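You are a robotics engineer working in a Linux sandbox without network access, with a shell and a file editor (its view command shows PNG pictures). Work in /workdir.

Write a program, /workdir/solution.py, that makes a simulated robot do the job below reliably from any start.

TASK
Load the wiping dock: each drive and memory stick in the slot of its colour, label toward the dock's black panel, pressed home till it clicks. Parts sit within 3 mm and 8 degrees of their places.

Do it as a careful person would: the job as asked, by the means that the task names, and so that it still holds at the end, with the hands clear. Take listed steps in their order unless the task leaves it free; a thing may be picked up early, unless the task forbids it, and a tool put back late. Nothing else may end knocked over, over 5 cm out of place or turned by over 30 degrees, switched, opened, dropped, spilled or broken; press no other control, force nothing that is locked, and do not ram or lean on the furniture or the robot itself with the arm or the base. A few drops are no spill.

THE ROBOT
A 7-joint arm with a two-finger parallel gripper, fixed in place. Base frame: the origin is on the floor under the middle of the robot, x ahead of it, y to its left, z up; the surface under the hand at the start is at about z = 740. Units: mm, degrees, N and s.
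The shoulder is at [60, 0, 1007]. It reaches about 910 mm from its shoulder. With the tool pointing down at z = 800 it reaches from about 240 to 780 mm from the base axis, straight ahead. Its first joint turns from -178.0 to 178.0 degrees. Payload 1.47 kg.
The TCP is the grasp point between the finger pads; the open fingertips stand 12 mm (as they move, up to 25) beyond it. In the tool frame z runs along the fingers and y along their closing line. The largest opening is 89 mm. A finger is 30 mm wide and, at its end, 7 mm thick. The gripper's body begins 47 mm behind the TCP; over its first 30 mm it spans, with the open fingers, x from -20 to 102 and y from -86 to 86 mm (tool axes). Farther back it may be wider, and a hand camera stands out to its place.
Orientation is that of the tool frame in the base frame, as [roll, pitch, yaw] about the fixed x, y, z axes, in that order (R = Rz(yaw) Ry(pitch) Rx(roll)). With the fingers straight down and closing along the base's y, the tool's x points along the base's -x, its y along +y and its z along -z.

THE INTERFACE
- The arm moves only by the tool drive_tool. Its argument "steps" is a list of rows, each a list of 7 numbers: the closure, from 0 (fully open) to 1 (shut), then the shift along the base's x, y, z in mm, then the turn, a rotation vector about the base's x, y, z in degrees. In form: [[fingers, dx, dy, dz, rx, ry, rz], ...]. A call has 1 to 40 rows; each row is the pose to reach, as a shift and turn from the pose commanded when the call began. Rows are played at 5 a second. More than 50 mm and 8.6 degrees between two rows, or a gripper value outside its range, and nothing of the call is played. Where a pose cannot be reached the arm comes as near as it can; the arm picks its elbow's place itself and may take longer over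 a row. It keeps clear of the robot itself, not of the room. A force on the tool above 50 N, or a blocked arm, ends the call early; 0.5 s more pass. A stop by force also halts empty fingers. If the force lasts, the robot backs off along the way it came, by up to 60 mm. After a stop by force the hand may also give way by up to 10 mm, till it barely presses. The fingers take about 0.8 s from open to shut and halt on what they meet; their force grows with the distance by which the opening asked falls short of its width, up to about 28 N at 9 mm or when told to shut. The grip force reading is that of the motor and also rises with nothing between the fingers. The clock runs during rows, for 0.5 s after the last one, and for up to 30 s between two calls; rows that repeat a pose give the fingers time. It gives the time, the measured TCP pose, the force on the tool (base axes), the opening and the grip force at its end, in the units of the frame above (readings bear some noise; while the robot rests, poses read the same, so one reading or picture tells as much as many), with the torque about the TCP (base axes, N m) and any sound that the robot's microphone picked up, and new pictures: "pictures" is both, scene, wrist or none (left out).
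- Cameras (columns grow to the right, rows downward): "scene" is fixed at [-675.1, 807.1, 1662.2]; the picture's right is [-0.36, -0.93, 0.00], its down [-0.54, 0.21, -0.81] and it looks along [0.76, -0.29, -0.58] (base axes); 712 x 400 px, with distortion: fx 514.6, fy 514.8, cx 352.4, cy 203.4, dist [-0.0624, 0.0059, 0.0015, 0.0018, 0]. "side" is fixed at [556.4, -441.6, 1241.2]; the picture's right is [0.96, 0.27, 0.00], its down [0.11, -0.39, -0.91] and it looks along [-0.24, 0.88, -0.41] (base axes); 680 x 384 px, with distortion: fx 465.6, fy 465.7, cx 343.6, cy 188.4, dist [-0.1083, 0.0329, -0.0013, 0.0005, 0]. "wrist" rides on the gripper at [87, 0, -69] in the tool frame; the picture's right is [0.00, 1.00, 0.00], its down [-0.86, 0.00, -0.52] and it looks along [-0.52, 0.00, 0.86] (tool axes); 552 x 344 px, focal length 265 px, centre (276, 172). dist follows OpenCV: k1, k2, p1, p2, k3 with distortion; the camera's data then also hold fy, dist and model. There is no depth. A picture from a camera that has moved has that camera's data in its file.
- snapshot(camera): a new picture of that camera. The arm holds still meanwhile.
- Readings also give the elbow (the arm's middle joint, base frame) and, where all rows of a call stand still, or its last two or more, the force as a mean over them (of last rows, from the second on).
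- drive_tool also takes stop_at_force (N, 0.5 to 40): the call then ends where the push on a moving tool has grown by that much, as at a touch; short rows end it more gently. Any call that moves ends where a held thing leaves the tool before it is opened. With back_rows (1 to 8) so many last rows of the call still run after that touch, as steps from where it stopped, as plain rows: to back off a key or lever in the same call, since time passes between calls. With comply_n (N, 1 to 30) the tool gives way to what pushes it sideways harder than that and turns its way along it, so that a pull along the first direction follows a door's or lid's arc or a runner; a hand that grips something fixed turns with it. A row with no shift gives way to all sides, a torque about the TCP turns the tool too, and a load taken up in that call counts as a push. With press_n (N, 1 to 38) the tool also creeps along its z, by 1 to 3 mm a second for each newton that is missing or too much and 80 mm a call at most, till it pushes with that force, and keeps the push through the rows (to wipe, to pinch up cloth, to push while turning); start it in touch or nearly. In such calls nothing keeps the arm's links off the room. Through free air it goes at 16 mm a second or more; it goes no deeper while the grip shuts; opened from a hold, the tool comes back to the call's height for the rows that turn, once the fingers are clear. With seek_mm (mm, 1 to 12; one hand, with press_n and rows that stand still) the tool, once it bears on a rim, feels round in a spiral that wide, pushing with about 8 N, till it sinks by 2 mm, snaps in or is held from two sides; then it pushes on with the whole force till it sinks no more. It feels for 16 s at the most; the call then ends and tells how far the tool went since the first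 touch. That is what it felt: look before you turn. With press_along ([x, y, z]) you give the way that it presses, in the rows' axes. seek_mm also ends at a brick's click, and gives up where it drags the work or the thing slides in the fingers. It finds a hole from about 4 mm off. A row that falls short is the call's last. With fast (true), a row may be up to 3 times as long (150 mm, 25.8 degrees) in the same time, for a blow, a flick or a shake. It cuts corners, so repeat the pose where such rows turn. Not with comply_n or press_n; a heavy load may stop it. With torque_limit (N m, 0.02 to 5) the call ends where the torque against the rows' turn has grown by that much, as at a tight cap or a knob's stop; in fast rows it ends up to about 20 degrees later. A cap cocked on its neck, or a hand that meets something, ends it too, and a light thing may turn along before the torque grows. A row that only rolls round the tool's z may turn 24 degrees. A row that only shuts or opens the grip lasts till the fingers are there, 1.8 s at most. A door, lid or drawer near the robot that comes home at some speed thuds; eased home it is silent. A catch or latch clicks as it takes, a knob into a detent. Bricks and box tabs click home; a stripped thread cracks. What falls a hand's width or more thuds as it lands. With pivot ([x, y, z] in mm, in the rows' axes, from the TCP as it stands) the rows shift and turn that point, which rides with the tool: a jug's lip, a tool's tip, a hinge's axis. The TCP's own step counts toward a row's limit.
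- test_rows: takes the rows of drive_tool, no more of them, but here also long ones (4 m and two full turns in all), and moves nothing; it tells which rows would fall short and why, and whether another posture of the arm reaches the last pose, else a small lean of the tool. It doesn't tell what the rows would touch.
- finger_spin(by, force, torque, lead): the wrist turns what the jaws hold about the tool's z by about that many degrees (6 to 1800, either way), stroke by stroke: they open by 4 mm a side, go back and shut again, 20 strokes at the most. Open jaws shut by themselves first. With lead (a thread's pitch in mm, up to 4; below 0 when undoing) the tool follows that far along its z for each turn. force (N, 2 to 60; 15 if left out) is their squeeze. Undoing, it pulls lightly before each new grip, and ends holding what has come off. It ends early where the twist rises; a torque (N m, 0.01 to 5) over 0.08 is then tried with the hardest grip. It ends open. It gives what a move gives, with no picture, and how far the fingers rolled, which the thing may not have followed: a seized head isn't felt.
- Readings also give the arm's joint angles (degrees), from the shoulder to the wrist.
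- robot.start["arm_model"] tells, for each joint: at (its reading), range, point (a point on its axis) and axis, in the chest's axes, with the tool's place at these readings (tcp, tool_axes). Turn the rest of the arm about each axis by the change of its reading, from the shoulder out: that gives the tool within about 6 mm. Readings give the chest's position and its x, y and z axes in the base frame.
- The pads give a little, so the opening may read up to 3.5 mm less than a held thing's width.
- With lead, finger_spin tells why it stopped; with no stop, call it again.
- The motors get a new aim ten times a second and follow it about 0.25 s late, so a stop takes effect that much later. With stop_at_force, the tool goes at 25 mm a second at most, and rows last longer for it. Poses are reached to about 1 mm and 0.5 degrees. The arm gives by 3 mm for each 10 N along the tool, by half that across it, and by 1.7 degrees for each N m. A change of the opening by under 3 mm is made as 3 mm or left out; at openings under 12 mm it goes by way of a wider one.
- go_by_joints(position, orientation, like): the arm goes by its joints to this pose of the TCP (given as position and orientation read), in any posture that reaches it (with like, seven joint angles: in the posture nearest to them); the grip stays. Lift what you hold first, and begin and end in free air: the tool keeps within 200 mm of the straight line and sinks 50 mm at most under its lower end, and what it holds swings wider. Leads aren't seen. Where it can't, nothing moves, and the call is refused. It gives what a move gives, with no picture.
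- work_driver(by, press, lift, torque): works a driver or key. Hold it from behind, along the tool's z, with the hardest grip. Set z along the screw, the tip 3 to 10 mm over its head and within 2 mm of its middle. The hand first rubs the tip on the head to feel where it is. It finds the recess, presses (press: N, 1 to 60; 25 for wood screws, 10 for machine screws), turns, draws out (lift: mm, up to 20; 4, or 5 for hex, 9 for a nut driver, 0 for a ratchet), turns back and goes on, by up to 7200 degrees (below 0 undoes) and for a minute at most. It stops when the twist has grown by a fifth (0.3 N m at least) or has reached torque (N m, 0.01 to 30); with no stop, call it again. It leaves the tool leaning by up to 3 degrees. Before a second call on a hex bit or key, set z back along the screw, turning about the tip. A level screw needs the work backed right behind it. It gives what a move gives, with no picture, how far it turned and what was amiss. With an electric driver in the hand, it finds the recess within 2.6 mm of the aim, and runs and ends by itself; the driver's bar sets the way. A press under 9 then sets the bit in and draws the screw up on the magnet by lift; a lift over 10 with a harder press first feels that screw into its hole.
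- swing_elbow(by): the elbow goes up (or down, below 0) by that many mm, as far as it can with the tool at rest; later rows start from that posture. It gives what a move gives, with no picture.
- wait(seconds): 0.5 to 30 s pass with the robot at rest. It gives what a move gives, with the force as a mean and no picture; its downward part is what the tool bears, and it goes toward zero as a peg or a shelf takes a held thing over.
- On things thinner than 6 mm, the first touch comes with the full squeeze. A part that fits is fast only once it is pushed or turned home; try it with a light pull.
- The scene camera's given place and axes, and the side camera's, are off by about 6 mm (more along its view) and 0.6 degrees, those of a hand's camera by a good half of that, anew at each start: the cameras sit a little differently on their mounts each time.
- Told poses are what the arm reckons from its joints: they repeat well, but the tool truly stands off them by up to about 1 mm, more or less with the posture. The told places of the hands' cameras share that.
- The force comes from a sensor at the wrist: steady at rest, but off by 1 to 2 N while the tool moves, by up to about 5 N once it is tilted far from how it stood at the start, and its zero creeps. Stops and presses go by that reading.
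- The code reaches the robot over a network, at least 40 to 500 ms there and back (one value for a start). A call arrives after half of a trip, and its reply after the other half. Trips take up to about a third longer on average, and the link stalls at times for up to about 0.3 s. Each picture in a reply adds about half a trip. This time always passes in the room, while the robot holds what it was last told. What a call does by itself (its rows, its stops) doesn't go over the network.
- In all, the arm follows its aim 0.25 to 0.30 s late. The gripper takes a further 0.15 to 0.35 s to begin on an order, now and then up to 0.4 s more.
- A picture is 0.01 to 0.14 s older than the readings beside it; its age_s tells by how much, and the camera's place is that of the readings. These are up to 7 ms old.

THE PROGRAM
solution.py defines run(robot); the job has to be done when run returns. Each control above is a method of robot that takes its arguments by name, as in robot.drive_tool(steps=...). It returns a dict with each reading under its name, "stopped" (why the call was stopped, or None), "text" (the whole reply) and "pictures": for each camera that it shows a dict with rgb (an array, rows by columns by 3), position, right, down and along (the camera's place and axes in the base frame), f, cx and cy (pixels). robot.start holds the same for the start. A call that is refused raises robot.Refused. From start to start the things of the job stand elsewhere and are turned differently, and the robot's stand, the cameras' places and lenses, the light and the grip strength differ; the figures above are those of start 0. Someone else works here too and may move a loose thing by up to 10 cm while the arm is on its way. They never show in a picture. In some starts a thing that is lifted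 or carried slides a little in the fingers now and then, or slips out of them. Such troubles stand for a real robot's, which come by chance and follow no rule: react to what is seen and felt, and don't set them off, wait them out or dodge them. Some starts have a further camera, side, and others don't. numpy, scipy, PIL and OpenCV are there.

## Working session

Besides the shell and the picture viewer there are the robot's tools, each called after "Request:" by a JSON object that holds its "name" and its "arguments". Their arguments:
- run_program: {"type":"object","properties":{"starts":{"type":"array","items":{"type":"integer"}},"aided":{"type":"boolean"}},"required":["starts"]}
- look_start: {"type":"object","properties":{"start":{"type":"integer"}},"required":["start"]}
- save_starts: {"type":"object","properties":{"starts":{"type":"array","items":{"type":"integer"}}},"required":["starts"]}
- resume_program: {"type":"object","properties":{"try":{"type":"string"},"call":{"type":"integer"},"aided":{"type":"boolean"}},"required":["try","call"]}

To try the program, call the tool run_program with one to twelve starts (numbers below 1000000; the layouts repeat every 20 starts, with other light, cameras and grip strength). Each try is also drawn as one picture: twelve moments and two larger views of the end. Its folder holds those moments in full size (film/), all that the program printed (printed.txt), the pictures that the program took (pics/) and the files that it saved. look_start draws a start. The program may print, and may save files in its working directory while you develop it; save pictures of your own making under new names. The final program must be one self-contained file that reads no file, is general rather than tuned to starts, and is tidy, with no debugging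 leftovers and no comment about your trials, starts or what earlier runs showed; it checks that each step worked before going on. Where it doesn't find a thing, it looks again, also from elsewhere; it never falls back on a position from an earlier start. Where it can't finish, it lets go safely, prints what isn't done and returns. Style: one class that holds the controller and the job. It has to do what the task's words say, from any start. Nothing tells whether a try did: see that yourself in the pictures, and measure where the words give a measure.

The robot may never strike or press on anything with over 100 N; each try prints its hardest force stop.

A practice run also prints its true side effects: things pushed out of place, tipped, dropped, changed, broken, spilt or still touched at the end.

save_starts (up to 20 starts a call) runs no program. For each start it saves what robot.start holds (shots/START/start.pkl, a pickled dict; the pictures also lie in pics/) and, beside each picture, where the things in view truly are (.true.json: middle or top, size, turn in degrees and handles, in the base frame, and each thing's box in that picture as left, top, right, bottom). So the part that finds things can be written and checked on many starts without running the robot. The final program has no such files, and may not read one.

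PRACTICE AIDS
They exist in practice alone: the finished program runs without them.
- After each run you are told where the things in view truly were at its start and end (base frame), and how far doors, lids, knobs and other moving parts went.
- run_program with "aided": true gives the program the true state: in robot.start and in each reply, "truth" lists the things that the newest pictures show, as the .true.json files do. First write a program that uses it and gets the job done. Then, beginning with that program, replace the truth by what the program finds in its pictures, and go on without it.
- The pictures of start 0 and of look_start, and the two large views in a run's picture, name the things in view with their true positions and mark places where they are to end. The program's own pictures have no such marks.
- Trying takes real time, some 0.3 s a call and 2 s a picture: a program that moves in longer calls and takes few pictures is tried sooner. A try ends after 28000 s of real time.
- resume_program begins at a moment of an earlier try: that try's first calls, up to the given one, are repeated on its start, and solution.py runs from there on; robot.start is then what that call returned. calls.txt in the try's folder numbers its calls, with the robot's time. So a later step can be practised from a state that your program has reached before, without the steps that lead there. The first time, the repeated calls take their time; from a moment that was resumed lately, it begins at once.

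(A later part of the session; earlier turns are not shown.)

View /workdir/pics/ov_scene_0.png

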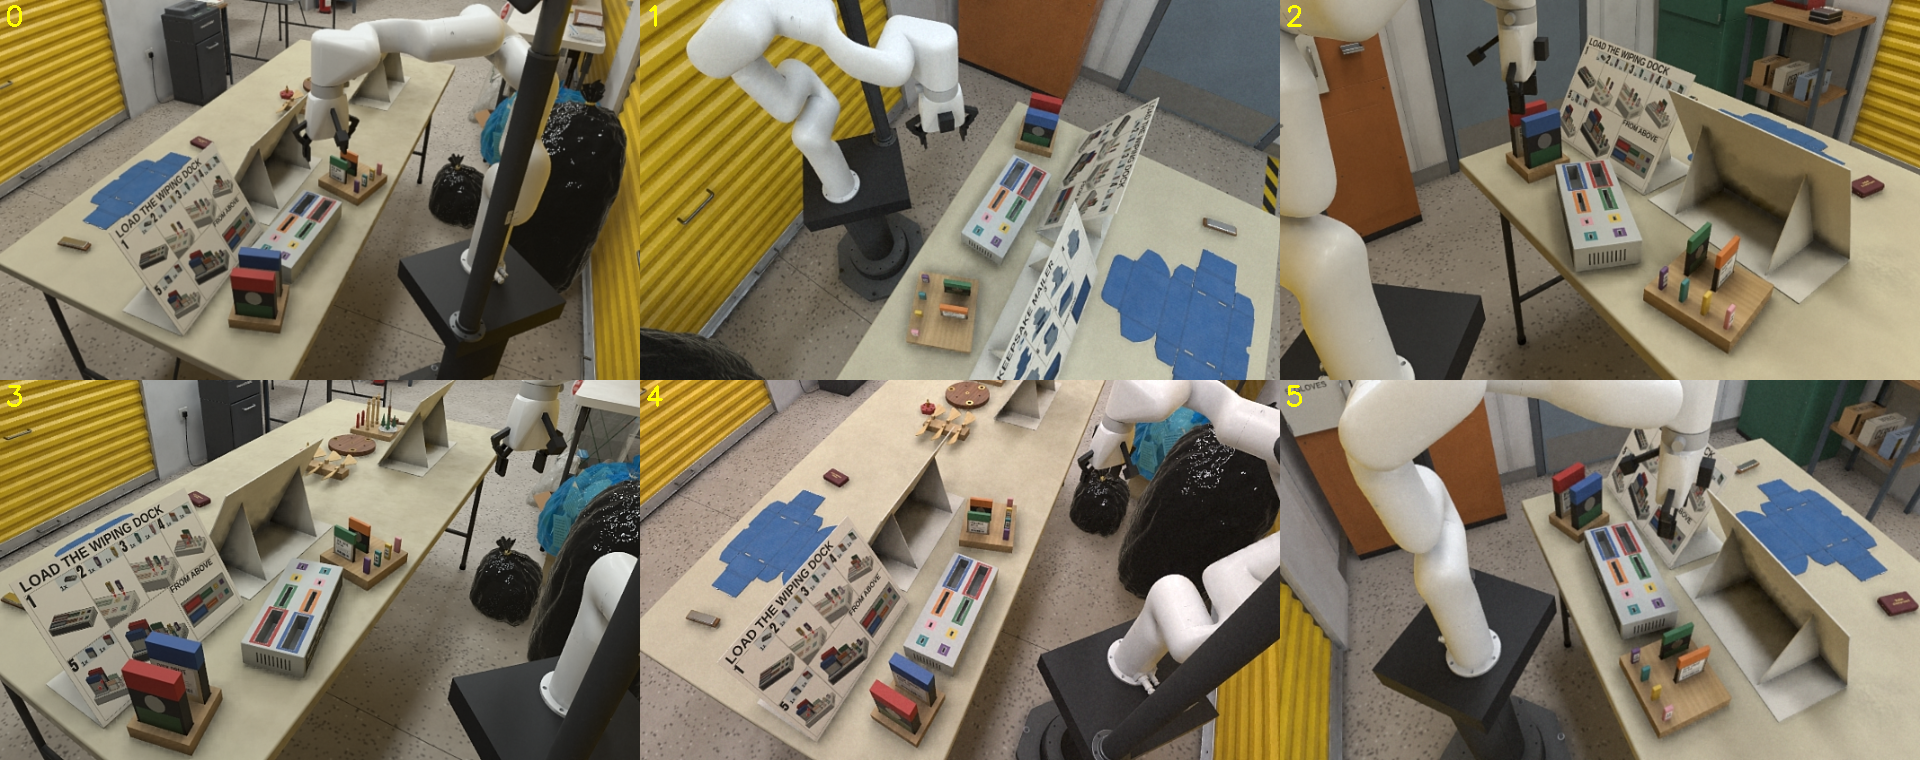

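View /workdir/pics/ov_wrist_0.png

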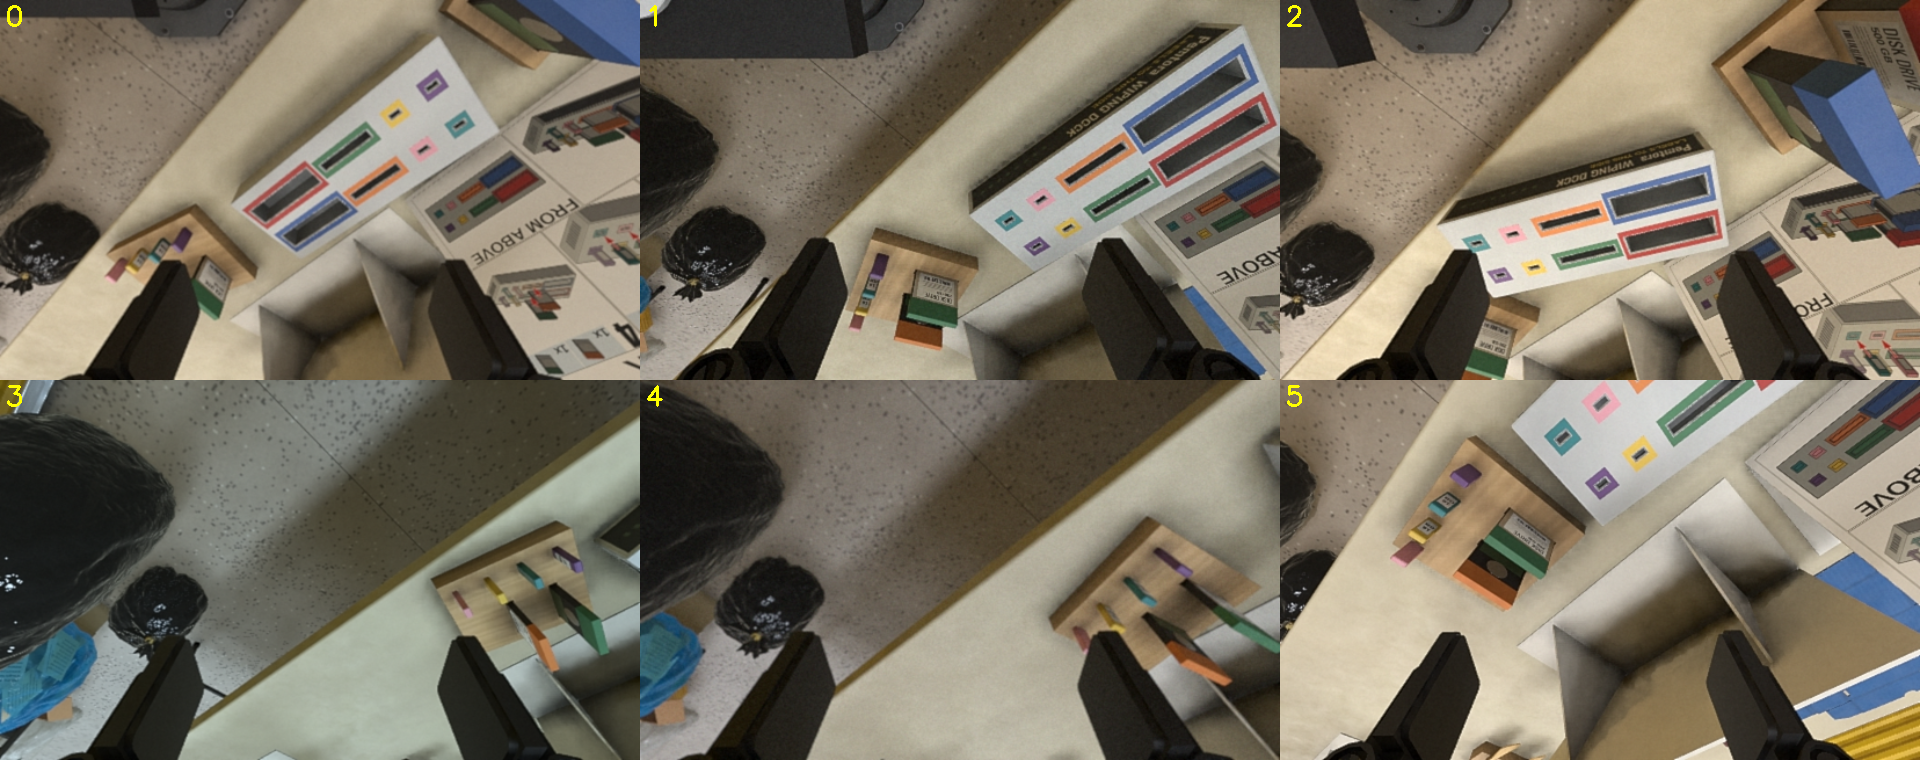

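View /workdir/pics/ov_side_0.png

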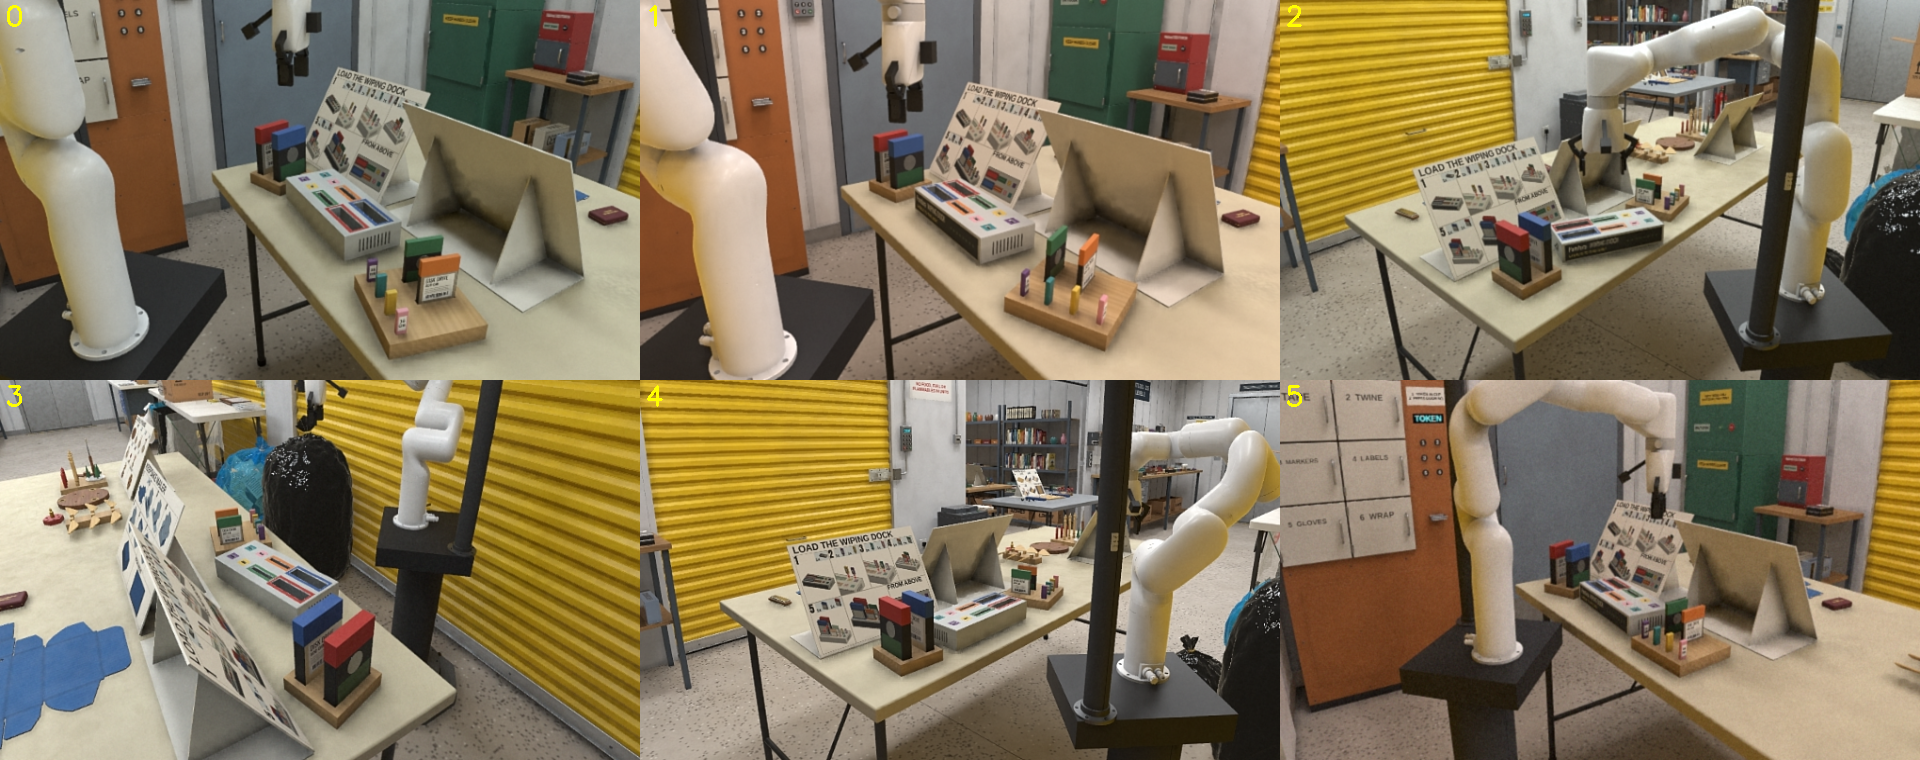

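Request:
{"name": "look_start", "arguments": {"start": 3}}

```text
t: 0.0
position: [410.0, -12.3, 1063.8]
orientation: [-179.9, 0.0, 180.0]
wrist_force: [0.0, 0.0, 0.0]
torque: [0.0, 0.0, 0.0]
opening: 88.8
gripper_force: 0.0
joint angles: [74.0, -49.9, -49.3, 122.4, -35.7, 94.4, -146.0]
elbow: [43.0, -205.1, 1222.1]
chest position: [0.0, -0.0, 1007.1]
chest axes: [[1.0, 0.0, 0.0], [0.0, 1.0, 0.0], [0.0, 0.0, 1.0]]
pictures: runs/002_start3/pics/000_scene.png, runs/002_start3/pics/000_wrist.png, runs/002_start3/pics/000_side.png
```

```bash
cd /workdir; cat > solution.py <<'E'
import numpy as np, pickle
from scipy.spatial.transform import Rotation as Rot

def Rof(o): return Rot.from_euler('xyz',o,degrees=True).as_matrix()
def down(yaw,tilt=0):
    # tool x at heading yaw, tilt about tool y
    c,s=np.cos(np.radians(yaw)),np.sin(np.radians(yaw))
    R=np.array([[c,s,0],[s,-c,0],[0,0,-1]]).T
    return R@Rot.from_euler('y',tilt,degrees=True).as_matrix()
class J:
    def __init__(s,r):
        s.r=r; s.last=r.start; s.p=np.array(r.start['position']); s.R=Rof(r.start['orientation']); s.g=0; s.n=0
    def move(s,p,R=None,pics=None,**kw):
        p=np.array(p,float); R=s.R if R is None else R
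        d=p-s.p; rv=Rot.from_matrix(R@s.R.T).as_rotvec(degrees=True)
        n=int(max(1,np.ceil(np.linalg.norm(d)/40),np.ceil(np.linalg.norm(rv)/8)))
        rows=[[s.g,*(d*k/n),*(rv*k/n)] for k in range(1,n+1)]
        rows.append(rows[-1])
        if pics: kw['pictures']=pics
        o=s.r.drive_tool(steps=rows,**kw); s.last=o; s.p=p; s.R=R
        print('want',p.round(1)); print(o['text'])
        if pics: pickle.dump(o,open(f'o{s.n}.pkl','wb')); s.n+=1
        return o
def run(robot):
    j=J(robot)
    T=robot.start['truth']
    print(T)
    j.move([250,421,1100])
    # leaflet
    j.move([250,560,1060],down(225,-20),pics='wrist')
    j.move([220,600,1030],down(225,-25),pics='wrist')
    j.move([330,460,950],down(225,0),pics='wrist')
    j.move([330,460,900],down(225,0),pics='wrist')
    j.move([330,460,1060],down(225,0))
    j.move([130,640,1060],down(225,0),pics='wrist')
    j.move([130,640,980],down(152,0),pics='wrist')
    j.move([130,640,1060],down(180,0))
    j.move([330,460,1060],down(180,0))
    j.move([500,170,1060],down(180,0),pics='wrist')
    j.move([500,170,930],down(209,0),pics='wrist')
    j.move([500,170,930],down(119,0),pics='wrist')
E
```

```text
(no output)
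```

Request:
{"name": "run_program", "arguments": {"starts": [0], "aided": true}}

```text
start 0: the program ran to its end; ended at 29 s after 13 calls; force stops 0; side effects: none; picture: runs/003_start0/film.png
truly, at the start (base frame, mm): wiping dock middle [336.0, 468.0, 771.0], turned 132.0 degrees; desktop drive middle [99.0, 660.0, 823.0], turned 62.0 degrees; desktop drive middle [161.0, 627.0, 823.0], turned -118.0 degrees; laptop drive middle [546.0, 250.0, 800.0], turned -151.0 degrees; laptop drive middle [575.0, 198.0, 800.0], turned 29.0 degrees; memory stick middle [504.0, 141.0, 786.0], turned -151.0 degrees; memory stick middle [460.0, 219.0, 786.0], turned 29.0 degrees; memory stick middle [526.0, 101.0, 786.0], turned 29.0 degrees; memory stick middle [482.0, 180.0, 786.0], turned -151.0 degrees; drive holder middle [130.0, 643.0, 755.0], turned -28.0 degrees; dock leaflet middle [332.0, 768.0, 873.0], turned -43.0 degrees
truly, at the end (base frame, mm): wiping dock middle [336.0, 468.0, 771.0], turned 132.0 degrees; desktop drive middle [99.0, 660.0, 823.0], turned 62.0 degrees; desktop drive middle [161.0, 627.0, 823.0], turned -118.0 degrees; laptop drive middle [546.0, 250.0, 800.0], turned -151.0 degrees; laptop drive middle [575.0, 198.0, 800.0], turned 29.0 degrees; memory stick middle [504.0, 141.0, 786.0], turned -151.0 degrees; memory stick middle [460.0, 219.0, 786.0], turned 29.0 degrees; memory stick middle [526.0, 101.0, 786.0], turned 29.0 degrees; memory stick middle [482.0, 180.0, 786.0], turned -151.0 degrees; stick holder middle [544.0, 192.0, 755.0], turned -61.0 degrees; mailer leaflet middle [650.0, 452.0, 873.0], turned 135.0 degrees
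truly, parts that move: mailer tuck flap turns from 90 (shut) to 0 (open) degrees: -0 at the start, -0 to -0 on the way, -0 at the end

torque: [0.01, 0.0, 0.0]
opening: 88.8
gripper_force: 0.0
joint angles: [85.2, 36.6, -2.2, 63.6, 1.2, 79.8, -68.8]
elbow: [80.1, 216.1, 1210.9]
joints allow a turn about the tool's z of: [260.0, -110.0]
chest position: [-0.1, -0.0, 1007.0]
chest axes: [[1.0, 0.0, 0.0], [0.0, 1.0, 0.0], [0.0, 0.0, 1.0]]
want [ 130.  640. 1060.]
t: 16.6
position: [130.0, 640.0, 1059.8]
orientation: [-179.9, 0.0, 179.9]
wrist_force: [-0.1, -0.1, 0.3]
torque: [0.02, -0.01, 0.0]
opening: 88.8
gripper_force: 0.2
joint angles: [82.5, 43.3, 3.1, 39.1, -2.1, 97.7, -95.4]
elbow: [87.9, 236.9, 1184.1]
joints allow a turn about the tool's z of: [280.0, -80.0]
chest position: [-0.1, -0.0, 1007.0]
chest axes: [[1.0, 0.0, 0.0], [0.0, 1.0, 0.0], [0.0, 0.0, 1.0]]
want [ 330.  460. 1060.]
t: 18.9
position: [330.2, 460.1, 1060.2]
orientation: [180.0, -0.1, 179.9]
wrist_force: [0.0, -0.1, 0.1]
torque: [0.02, 0.0, 0.0]
opening: 88.8
gripper_force: 0.0
joint angles: [60.7, 11.0, -1.2, 88.1, 0.3, 81.0, -120.5]
elbow: [113.8, 93.0, 1285.0]
joints allow a turn about the tool's z of: [300.0, -50.0]
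chest position: [-0.1, -0.0, 1007.0]
chest axes: [[1.0, -0.0001, 0.0], [0.0001, 1.0, 0.0], [0.0, 0.0, 1.0]]
want [ 500.  170. 1060.]
t: 21.9
position: [499.9, 169.6, 1059.9]
orientation: [-179.9, 0.0, 179.9]
wrist_force: [0.1, 0.0, 0.2]
torque: [0.0, 0.01, -0.01]
opening: 88.8
gripper_force: 0.0
joint angles: [38.8, -1.6, -17.3, 103.4, -0.5, 78.2, -158.4]
elbow: [101.9, 13.9, 1301.1]
joints allow a turn about the tool's z of: [330.0, -10.0]
chest position: [-0.1, -0.0, 1007.0]
chest axes: [[1.0, 0.0, 0.0], [0.0, 1.0, 0.0], [0.0, 0.0, 1.0]]
want [500. 170. 930.]
t: 25.3
position: [500.0, 170.4, 930.1]
orientation: [-179.8, -0.1, -150.9]
wrist_force: [0.0, 0.0, 0.1]
torque: [0.01, 0.0, 0.0]
opening: 88.8
gripper_force: 0.1
joint angles: [125.2, -57.4, -80.7, 115.4, -56.8, 84.0, -147.6]
elbow: [242.1, -168.0, 1172.0]
joints allow a turn about the tool's z of: [360.0, -30.0]
chest position: [-0.1, -0.0, 1007.0]
chest axes: [[1.0, 0.0, 0.0], [0.0, 1.0, 0.0], [0.0, 0.0, 1.0]]
want [500. 170. 930.]
t: 28.6
position: [500.4, 170.1, 929.9]
orientation: [179.9, -0.2, 119.1]
wrist_force: [0.1, -0.1, 0.2]
torque: [0.01, 0.01, -0.01]
opening: 88.8
gripper_force: 0.1
joint angles: [122.0, -40.6, -86.8, 117.3, -43.1, 71.4, -66.4]
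elbow: [204.1, -132.0, 1231.0]
joints allow a turn about the tool's z of: [270.0, -120.0]
chest position: [-0.1, -0.0, 1007.0]
chest axes: [[1.0, 0.0, 0.0], [0.0, 1.0, 0.0], [0.0, 0.0, 1.0]]
```

View /workdir/runs/002_start3/pics/000_scene.png

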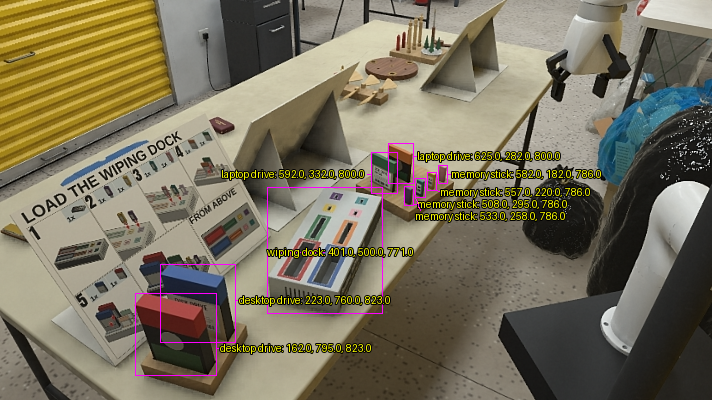

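```bash
cd /workdir; ls runs/003_start0 runs/003_start0/*; cat runs/003_start0/calls.txt; head -c 3000 runs/003_start0/printed.txt
```

```text
runs/003_start0/calls.txt
runs/003_start0/film.png
runs/003_start0/o0.pkl
runs/003_start0/o1.pkl
runs/003_start0/o2.pkl
runs/003_start0/o3.pkl
runs/003_start0/o4.pkl
runs/003_start0/o5.pkl
runs/003_start0/o6.pkl
runs/003_start0/o7.pkl
runs/003_start0/o8.pkl
runs/003_start0/printed.txt
runs/003_start0/solution.py

runs/003_start0:
calls.txt
film
film.png
o0.pkl
o1.pkl
o2.pkl
o3.pkl
o4.pkl
o5.pkl
o6.pkl
o7.pkl
o8.pkl
pics
printed.txt
solution.py

runs/003_start0/film:
00_0s.png
01_0s.png
02_7s.png
03_7s.png
04_12s.png
05_12s.png
06_19s.png
07_19s.png
08_25s.png
09_25s.png
10_29s.png
11_29s.png

runs/003_start0/pics:
000_scene.json
000_scene.png
000_side.json
000_side.png
000_wrist.json
000_wrist.png
002_wrist.json
002_wrist.png
003_wrist.json
003_wrist.png
004_wrist.json
004_wrist.png
006_wrist.json
006_wrist.png
008_wrist.json
008_wrist.png
010_wrist.json
010_wrist.png
014_wrist.json
014_wrist.png
015_wrist.json
015_wrist.png
017_wrist.json
017_wrist.png
1 1.0 s drive_tool
2 3.3 s drive_tool
3 4.7 s drive_tool
4 6.6 s drive_tool
5 7.9 s drive_tool
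6 9.7 s drive_tool
7 11.9 s drive_tool
8 14.9 s drive_tool
9 16.6 s drive_tool
10 18.9 s drive_tool
11 21.9 s drive_tool
12 25.3 s drive_tool
13 28.6 s drive_tool
[{'name': 'wiping dock', 'centre': [336.0, 468.0, 771.0], 'size': [320.0, 140.0, 62.0], 'yaw': 132.0, 'tilt': 0, 'foot_top_z': [740.0, 802.0]}, {'name': 'desktop drive', 'centre': [99.0, 660.0, 823.0], 'size': [102.0, 26.0, 147.0], 'yaw': 62.0, 'tilt': 0, 'foot_top_z': [750.0, 897.0]}, {'name': 'desktop drive', 'centre': [161.0, 627.0, 823.0], 'size': [102.0, 26.0, 147.0], 'yaw': -118.0, 'tilt': 0, 'foot_top_z': [750.0, 897.0]}, {'name': 'laptop drive', 'centre': [546.0, 250.0, 800.0], 'size': [70.0, 10.0, 100.0], 'yaw': -151.0, 'tilt': 0, 'foot_top_z': [750.0, 850.0]}, {'name': 'laptop drive', 'centre': [575.0, 198.0, 800.0], 'size': [70.0, 10.0, 100.0], 'yaw': 29.0, 'tilt': 0, 'foot_top_z': [750.0, 850.0]}, {'name': 'memory stick', 'centre': [504.0, 141.0, 786.0], 'size': [19.0, 9.0, 56.0], 'yaw': -151.0, 'tilt': 0, 'foot_top_z': [758.0, 814.0]}, {'name': 'memory stick', 'centre': [460.0, 219.0, 786.0], 'size': [19.0, 9.0, 56.0], 'yaw': 29.0, 'tilt': 0, 'foot_top_z': [758.0, 814.0]}, {'name': 'memory stick', 'centre': [526.0, 101.0, 786.0], 'size': [19.0, 9.0, 56.0], 'yaw': 29.0, 'tilt': 0, 'foot_top_z': [758.0, 814.0]}, {'name': 'memory stick', 'centre': [482.0, 180.0, 786.0], 'size': [19.0, 9.0, 56.0], 'yaw': -151.0, 'tilt': 0, 'foot_top_z': [758.0, 814.0]}, {'name': 'drive holder', 'centre': [130.0, 643.0, 755.0], 'size': [130.0, 130.0, 30.0], 'yaw': -28.0, 'tilt': 0, 'foot_top_z': [740.0, 770.0]}, {'name': 'dock leaflet', 'centre': [332.0, 768.0, 873.0], 'size': [420.0, 193.0, 265.0], 'yaw': -43.0, 'tilt': 0, 'foot_top_z': [740.0, 1005.0]}]
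want [ 250.  421. 1100.]
t: 1.0
position: [249.5, 421.0, 1099.5]
orientation: [179.9, 0.0, 180.0]
wrist_force: [0.0, -0.1, 0.2]
torque: [0.01, 0.0, 0.0]
opening: 88.8
gripper_force: 0.0
joint angles: [64.4, -3.0, 1.3, 98.5, 0.1, 84.4, -114.3]
elbow: [75.0, 34.0, 1302.0]
joints allow a turn about the tool's z of: [290.0, -60.0]
chest position: [-0.1, -0.0, 1007.0]
chest axes: [[1.0, 0.0, 0.0], [0.0, 1.0, 0.0], [0.0, 0.0, 1.0]]
want [ 250.  560. 1060.]
t: 3.3
position: [249.6, 560.4, 1059.7]
orientation: [179.8, 19.9, -135.1]
wrist_force: [-0.1, 0.0, 0.0]
torque: [0.0, 0.0, 0.0]
opening: 88.8
gripper_force: 0.0
joint angles: [67.5, 8.4, 7.6, 97.5, -12.8, 57.3, -144.8]
elbow: [90.0, 90.1, 1289.1]
joints allow a turn about the tool's z of: [320.0, -30.0]
chest position: [-0.1, -0.0, 1007.0]
chest axes: [[1.0, 0.0, 0.0], [0.0, 1.0, 0.0], [0.0, 0.0, 1.0]]
want [ 220.  600. 1030.]
t: 4.7
position: [219.4, 599.9, 1029.5]
orientation: [179.8, 24.9, -135.2]
wrist_force: [-0.1, 0.1, 0.0]
torque: [-0.01, 0.01, -0.01]
opening: 88.8
gripper_force: 0.0
joint angles: [71.1, 12.6, 8.8, 98.6, -20.6, 49.6, -134.8]
elbow: [90.1, 111.0, 1282.0]
joints allow a turn about the tool's z of: [320.0, -40.0]
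chest position: [-0.1, -0.0, 1007.0]
chest axes: [[1.0, 0.0, 0.0], [0.0, 1.0, 0.0], [0.0, 0.0, 1.0]]
want [330. 460. 950.]
t: 6.6
position: [330.5, 459.8, 950.2]
orientation: [180.0, 0.1, -135.0]
wrist_force: [-0.1, 0.1, 0.2]
t
```

```bash
cd /workdir; cat > mont.py <<'E'
import sys,cv2,numpy as np
def mont(out,files,cols=2,scale=1.7,rot=False):
    ims=[]
    for f in files:
        im=cv2.imread(f) if isinstance(f,str) else f
        if rot: im=im[::-1,::-1]
        im=cv2.resize(im,None,fx=scale,fy=scale,interpolation=cv2.INTER_CUBIC)
        if isinstance(f,str): cv2.putText(im,f.split('/')[-1],(5,20),0,0.6,(0,255,255),2)
        ims.append(im)
    h=max(i.shape[0] for i in ims); w=max(i.shape[1] for i in ims)
    ims=[cv2.copyMakeBorder(i,0,h-i.shape[0],0,w-i.shape[1],0) for i in ims]
    while len(ims)%cols: ims.append(np.zeros_like(ims[0]))
    cv2.imwrite(out,np.vstack([np.hstack(ims[k:k+cols]) for k in range(0,len(ims),cols)]))
if __name__=='__main__':
    mont(sys.argv[1],sys.argv[5:],int(sys.argv[2]),float(sys.argv[3]),sys.argv[4]=='r')
E
P=runs/003_start0/pics; python3 mont.py pics/a.png 2 1.8 r $P/002_wrist.png $P/003_wrist.png $P/004_wrist.png $P/006_wrist.png;  python3 mont.py pics/b.png 2 1.7 r $P/008_wrist.png $P/010_wrist.png $P/014_wrist.png $P/015_wrist.png $P/017_wrist.png
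```

```text
(no output)
```

View /workdir/pics/a.png

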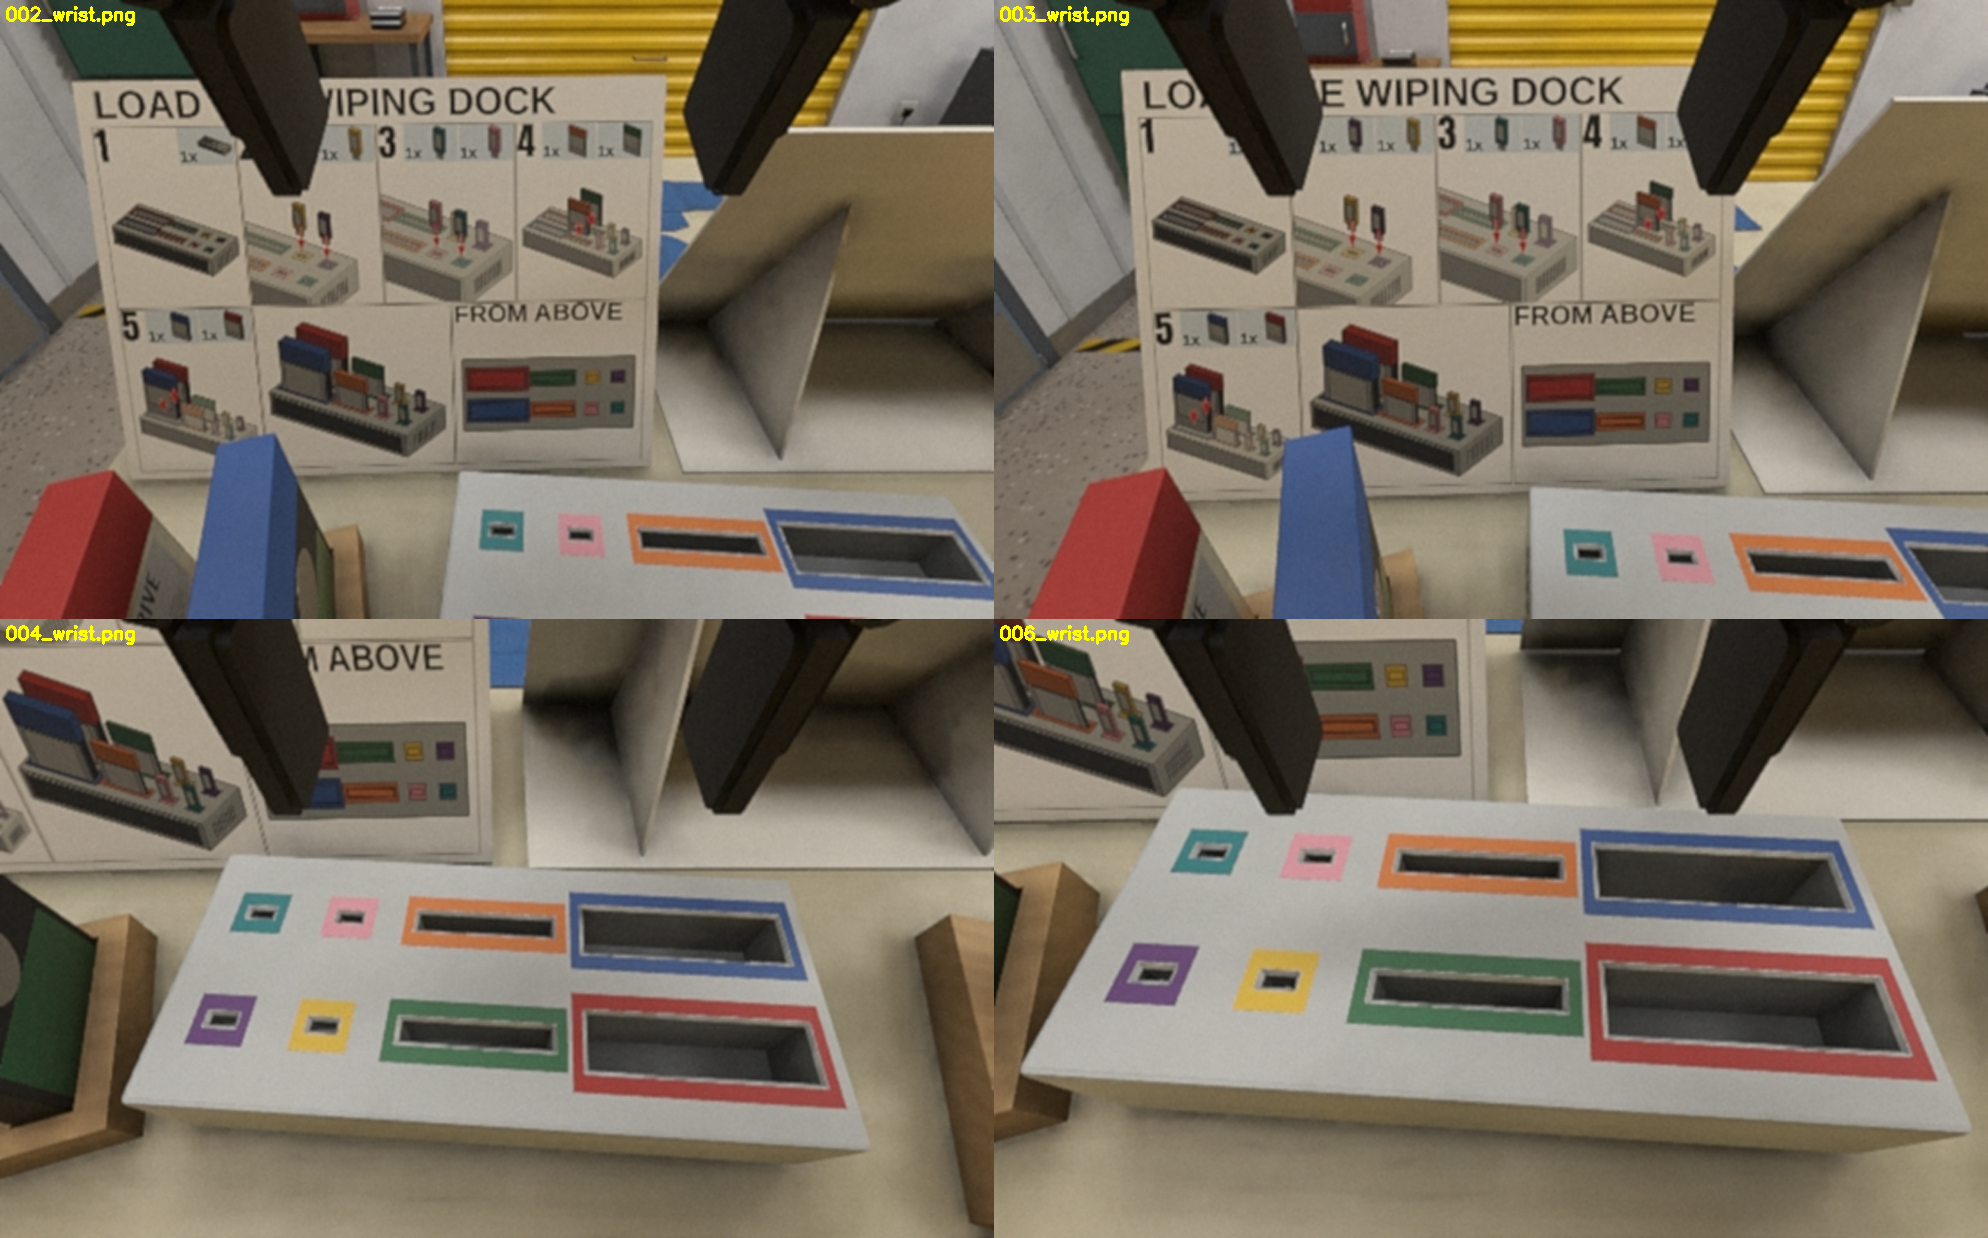

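View /workdir/pics/b.png

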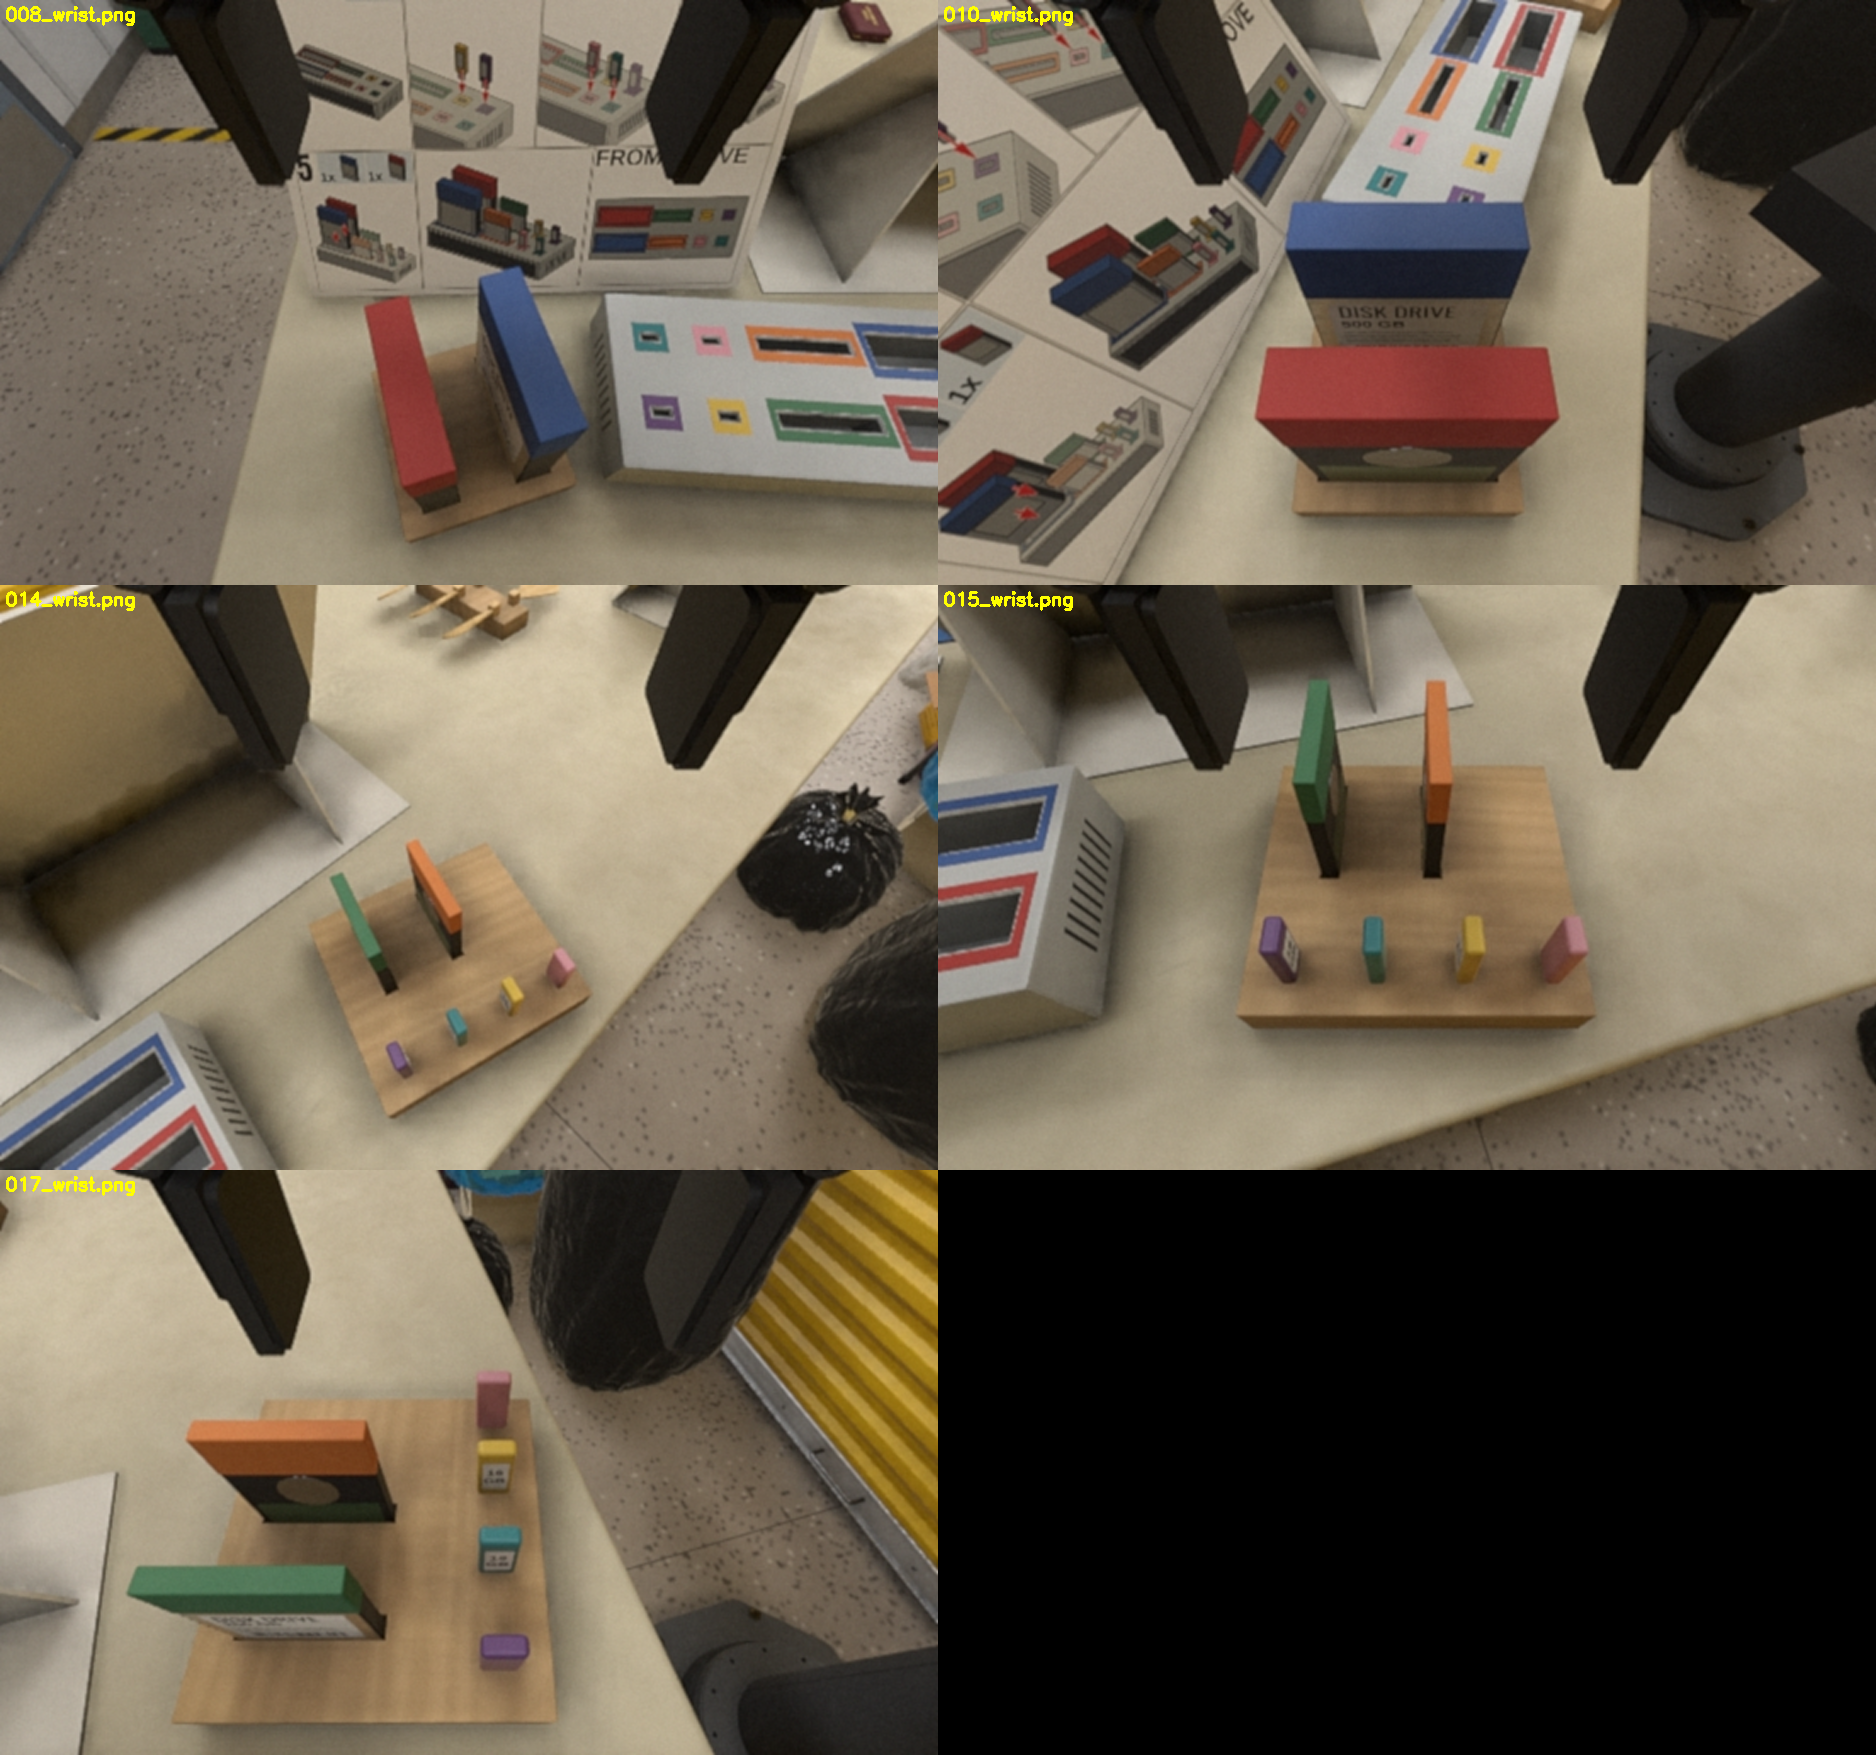

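```bash
cd /workdir; cat > g.py <<'E'
import numpy as np,cv2,pickle,json
def proj(c,P):
    P=np.atleast_2d(P)-np.array(c['position']); R=np.array([c['right'],c['down'],c['along']])
    q=P@R.T; x=q[:,0]/q[:,2]; y=q[:,1]/q[:,2]
    if 'dist' in c:
        k1,k2,p1,p2,k3=c['dist']; r=x*x+y*y; d=1+k1*r+k2*r*r+k3*r**3
        x,y=x*d+2*p1*x*y+p2*(r+2*x*x), y*d+p1*(r+2*y*y)+2*p2*x*y
    return np.c_[c['f']*x+c['cx'],c.get('fy',c['f'])*y+c['cy']]
def Rz(a):
    c,s=np.cos(np.radians(a)),np.sin(np.radians(a)); return np.array([[c,-s,0],[s,c,0],[0,0,1]])
def rect(c,centre,yaw,z,w,h,s=5):
    xs=(np.arange(w*s)+.5)/s-w/2; ys=h/2-(np.arange(h*s)+.5)/s
    X,Y=np.meshgrid(xs,ys); P=np.c_[X.ravel(),Y.ravel(),0*X.ravel()]@Rz(yaw).T+[centre[0],centre[1],z]
    uv=proj(c,P).reshape(X.shape+(2,)).astype(np.float32)
    return cv2.remap(np.ascontiguousarray(c['rgb'][:,:,::-1]),uv[...,0],uv[...,1],cv2.INTER_CUBIC)
E
python3 -c "
from g import *
o=pickle.load(open('runs/003_start0/o3.pkl','rb')); c=o['pictures']['wrist']
im=rect(c,(336,468),132,802,340,160)
for x in range(-160,161,20):
    cv2.line(im,((x+170)*5,0),((x+170)*5,15),(0,0,0)); cv2.putText(im,str(x),((x+170)*5-10,30),0,.4,(0,0,0))
for y in range(-70,71,10):
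    cv2.line(im,(0,(80-y)*5),(15,(80-y)*5),(0,0,0)); cv2.putText(im,str(y),(17,(80-y)*5+3),0,.4,(0,0,0))
cv2.imwrite('pics/a.png',im)
print(o.keys())
ims=[]
for i,(ce,yaw) in [(0,((650,452),135)),(0,((332,768),-43)),(5,((650,311),135)),(14,((685,346),135))]:
  s=pickle.load(open(f'shots/{i}/start.pkl','rb'))
  for cam in ['side','scene']:
    c=s['pictures'][cam]; im=cv2.resize(c['rgb'][:,:,::-1],None,fx=1.4,fy=1.4,interpolation=cv2.INTER_CUBIC)
    def L(a,b,col):
        P=np.array([a,b],float)@Rz(yaw).T+[ce[0],ce[1],740]; u=(proj(c,P)*1.4).astype(int); cv2.line(im,tuple(u[0]),tuple(u[1]),col,1)
    for sx in (-210,210):
        L((sx,-96,0),(sx,96,0),(0,0,255));L((sx,-96,265),(sx,96,265),(0,0,255));L((sx,-96,0),(sx,-96,265),(0,0,255));L((sx,96,0),(sx,96,265),(0,0,255))
    for y,col in((96,(0,0,255)),(70,(0,255,0)),(40,(255,0,0))): L((-210,y,265),(210,y,265),col)
    ims.append(im)
from mont import mont
mont('pics/b.png',ims[:4]+ims[6:],2,1)
"
```

```text
dict_keys(['stopped', 'text', 't', 'position', 'orientation', 'wrist_force', 'torque', 'opening', 'gripper_force', 'joint angles', 'elbow', "joints allow a turn about the tool's z of", 'chest position', 'chest axes', 'truth', 'pictures'])
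```

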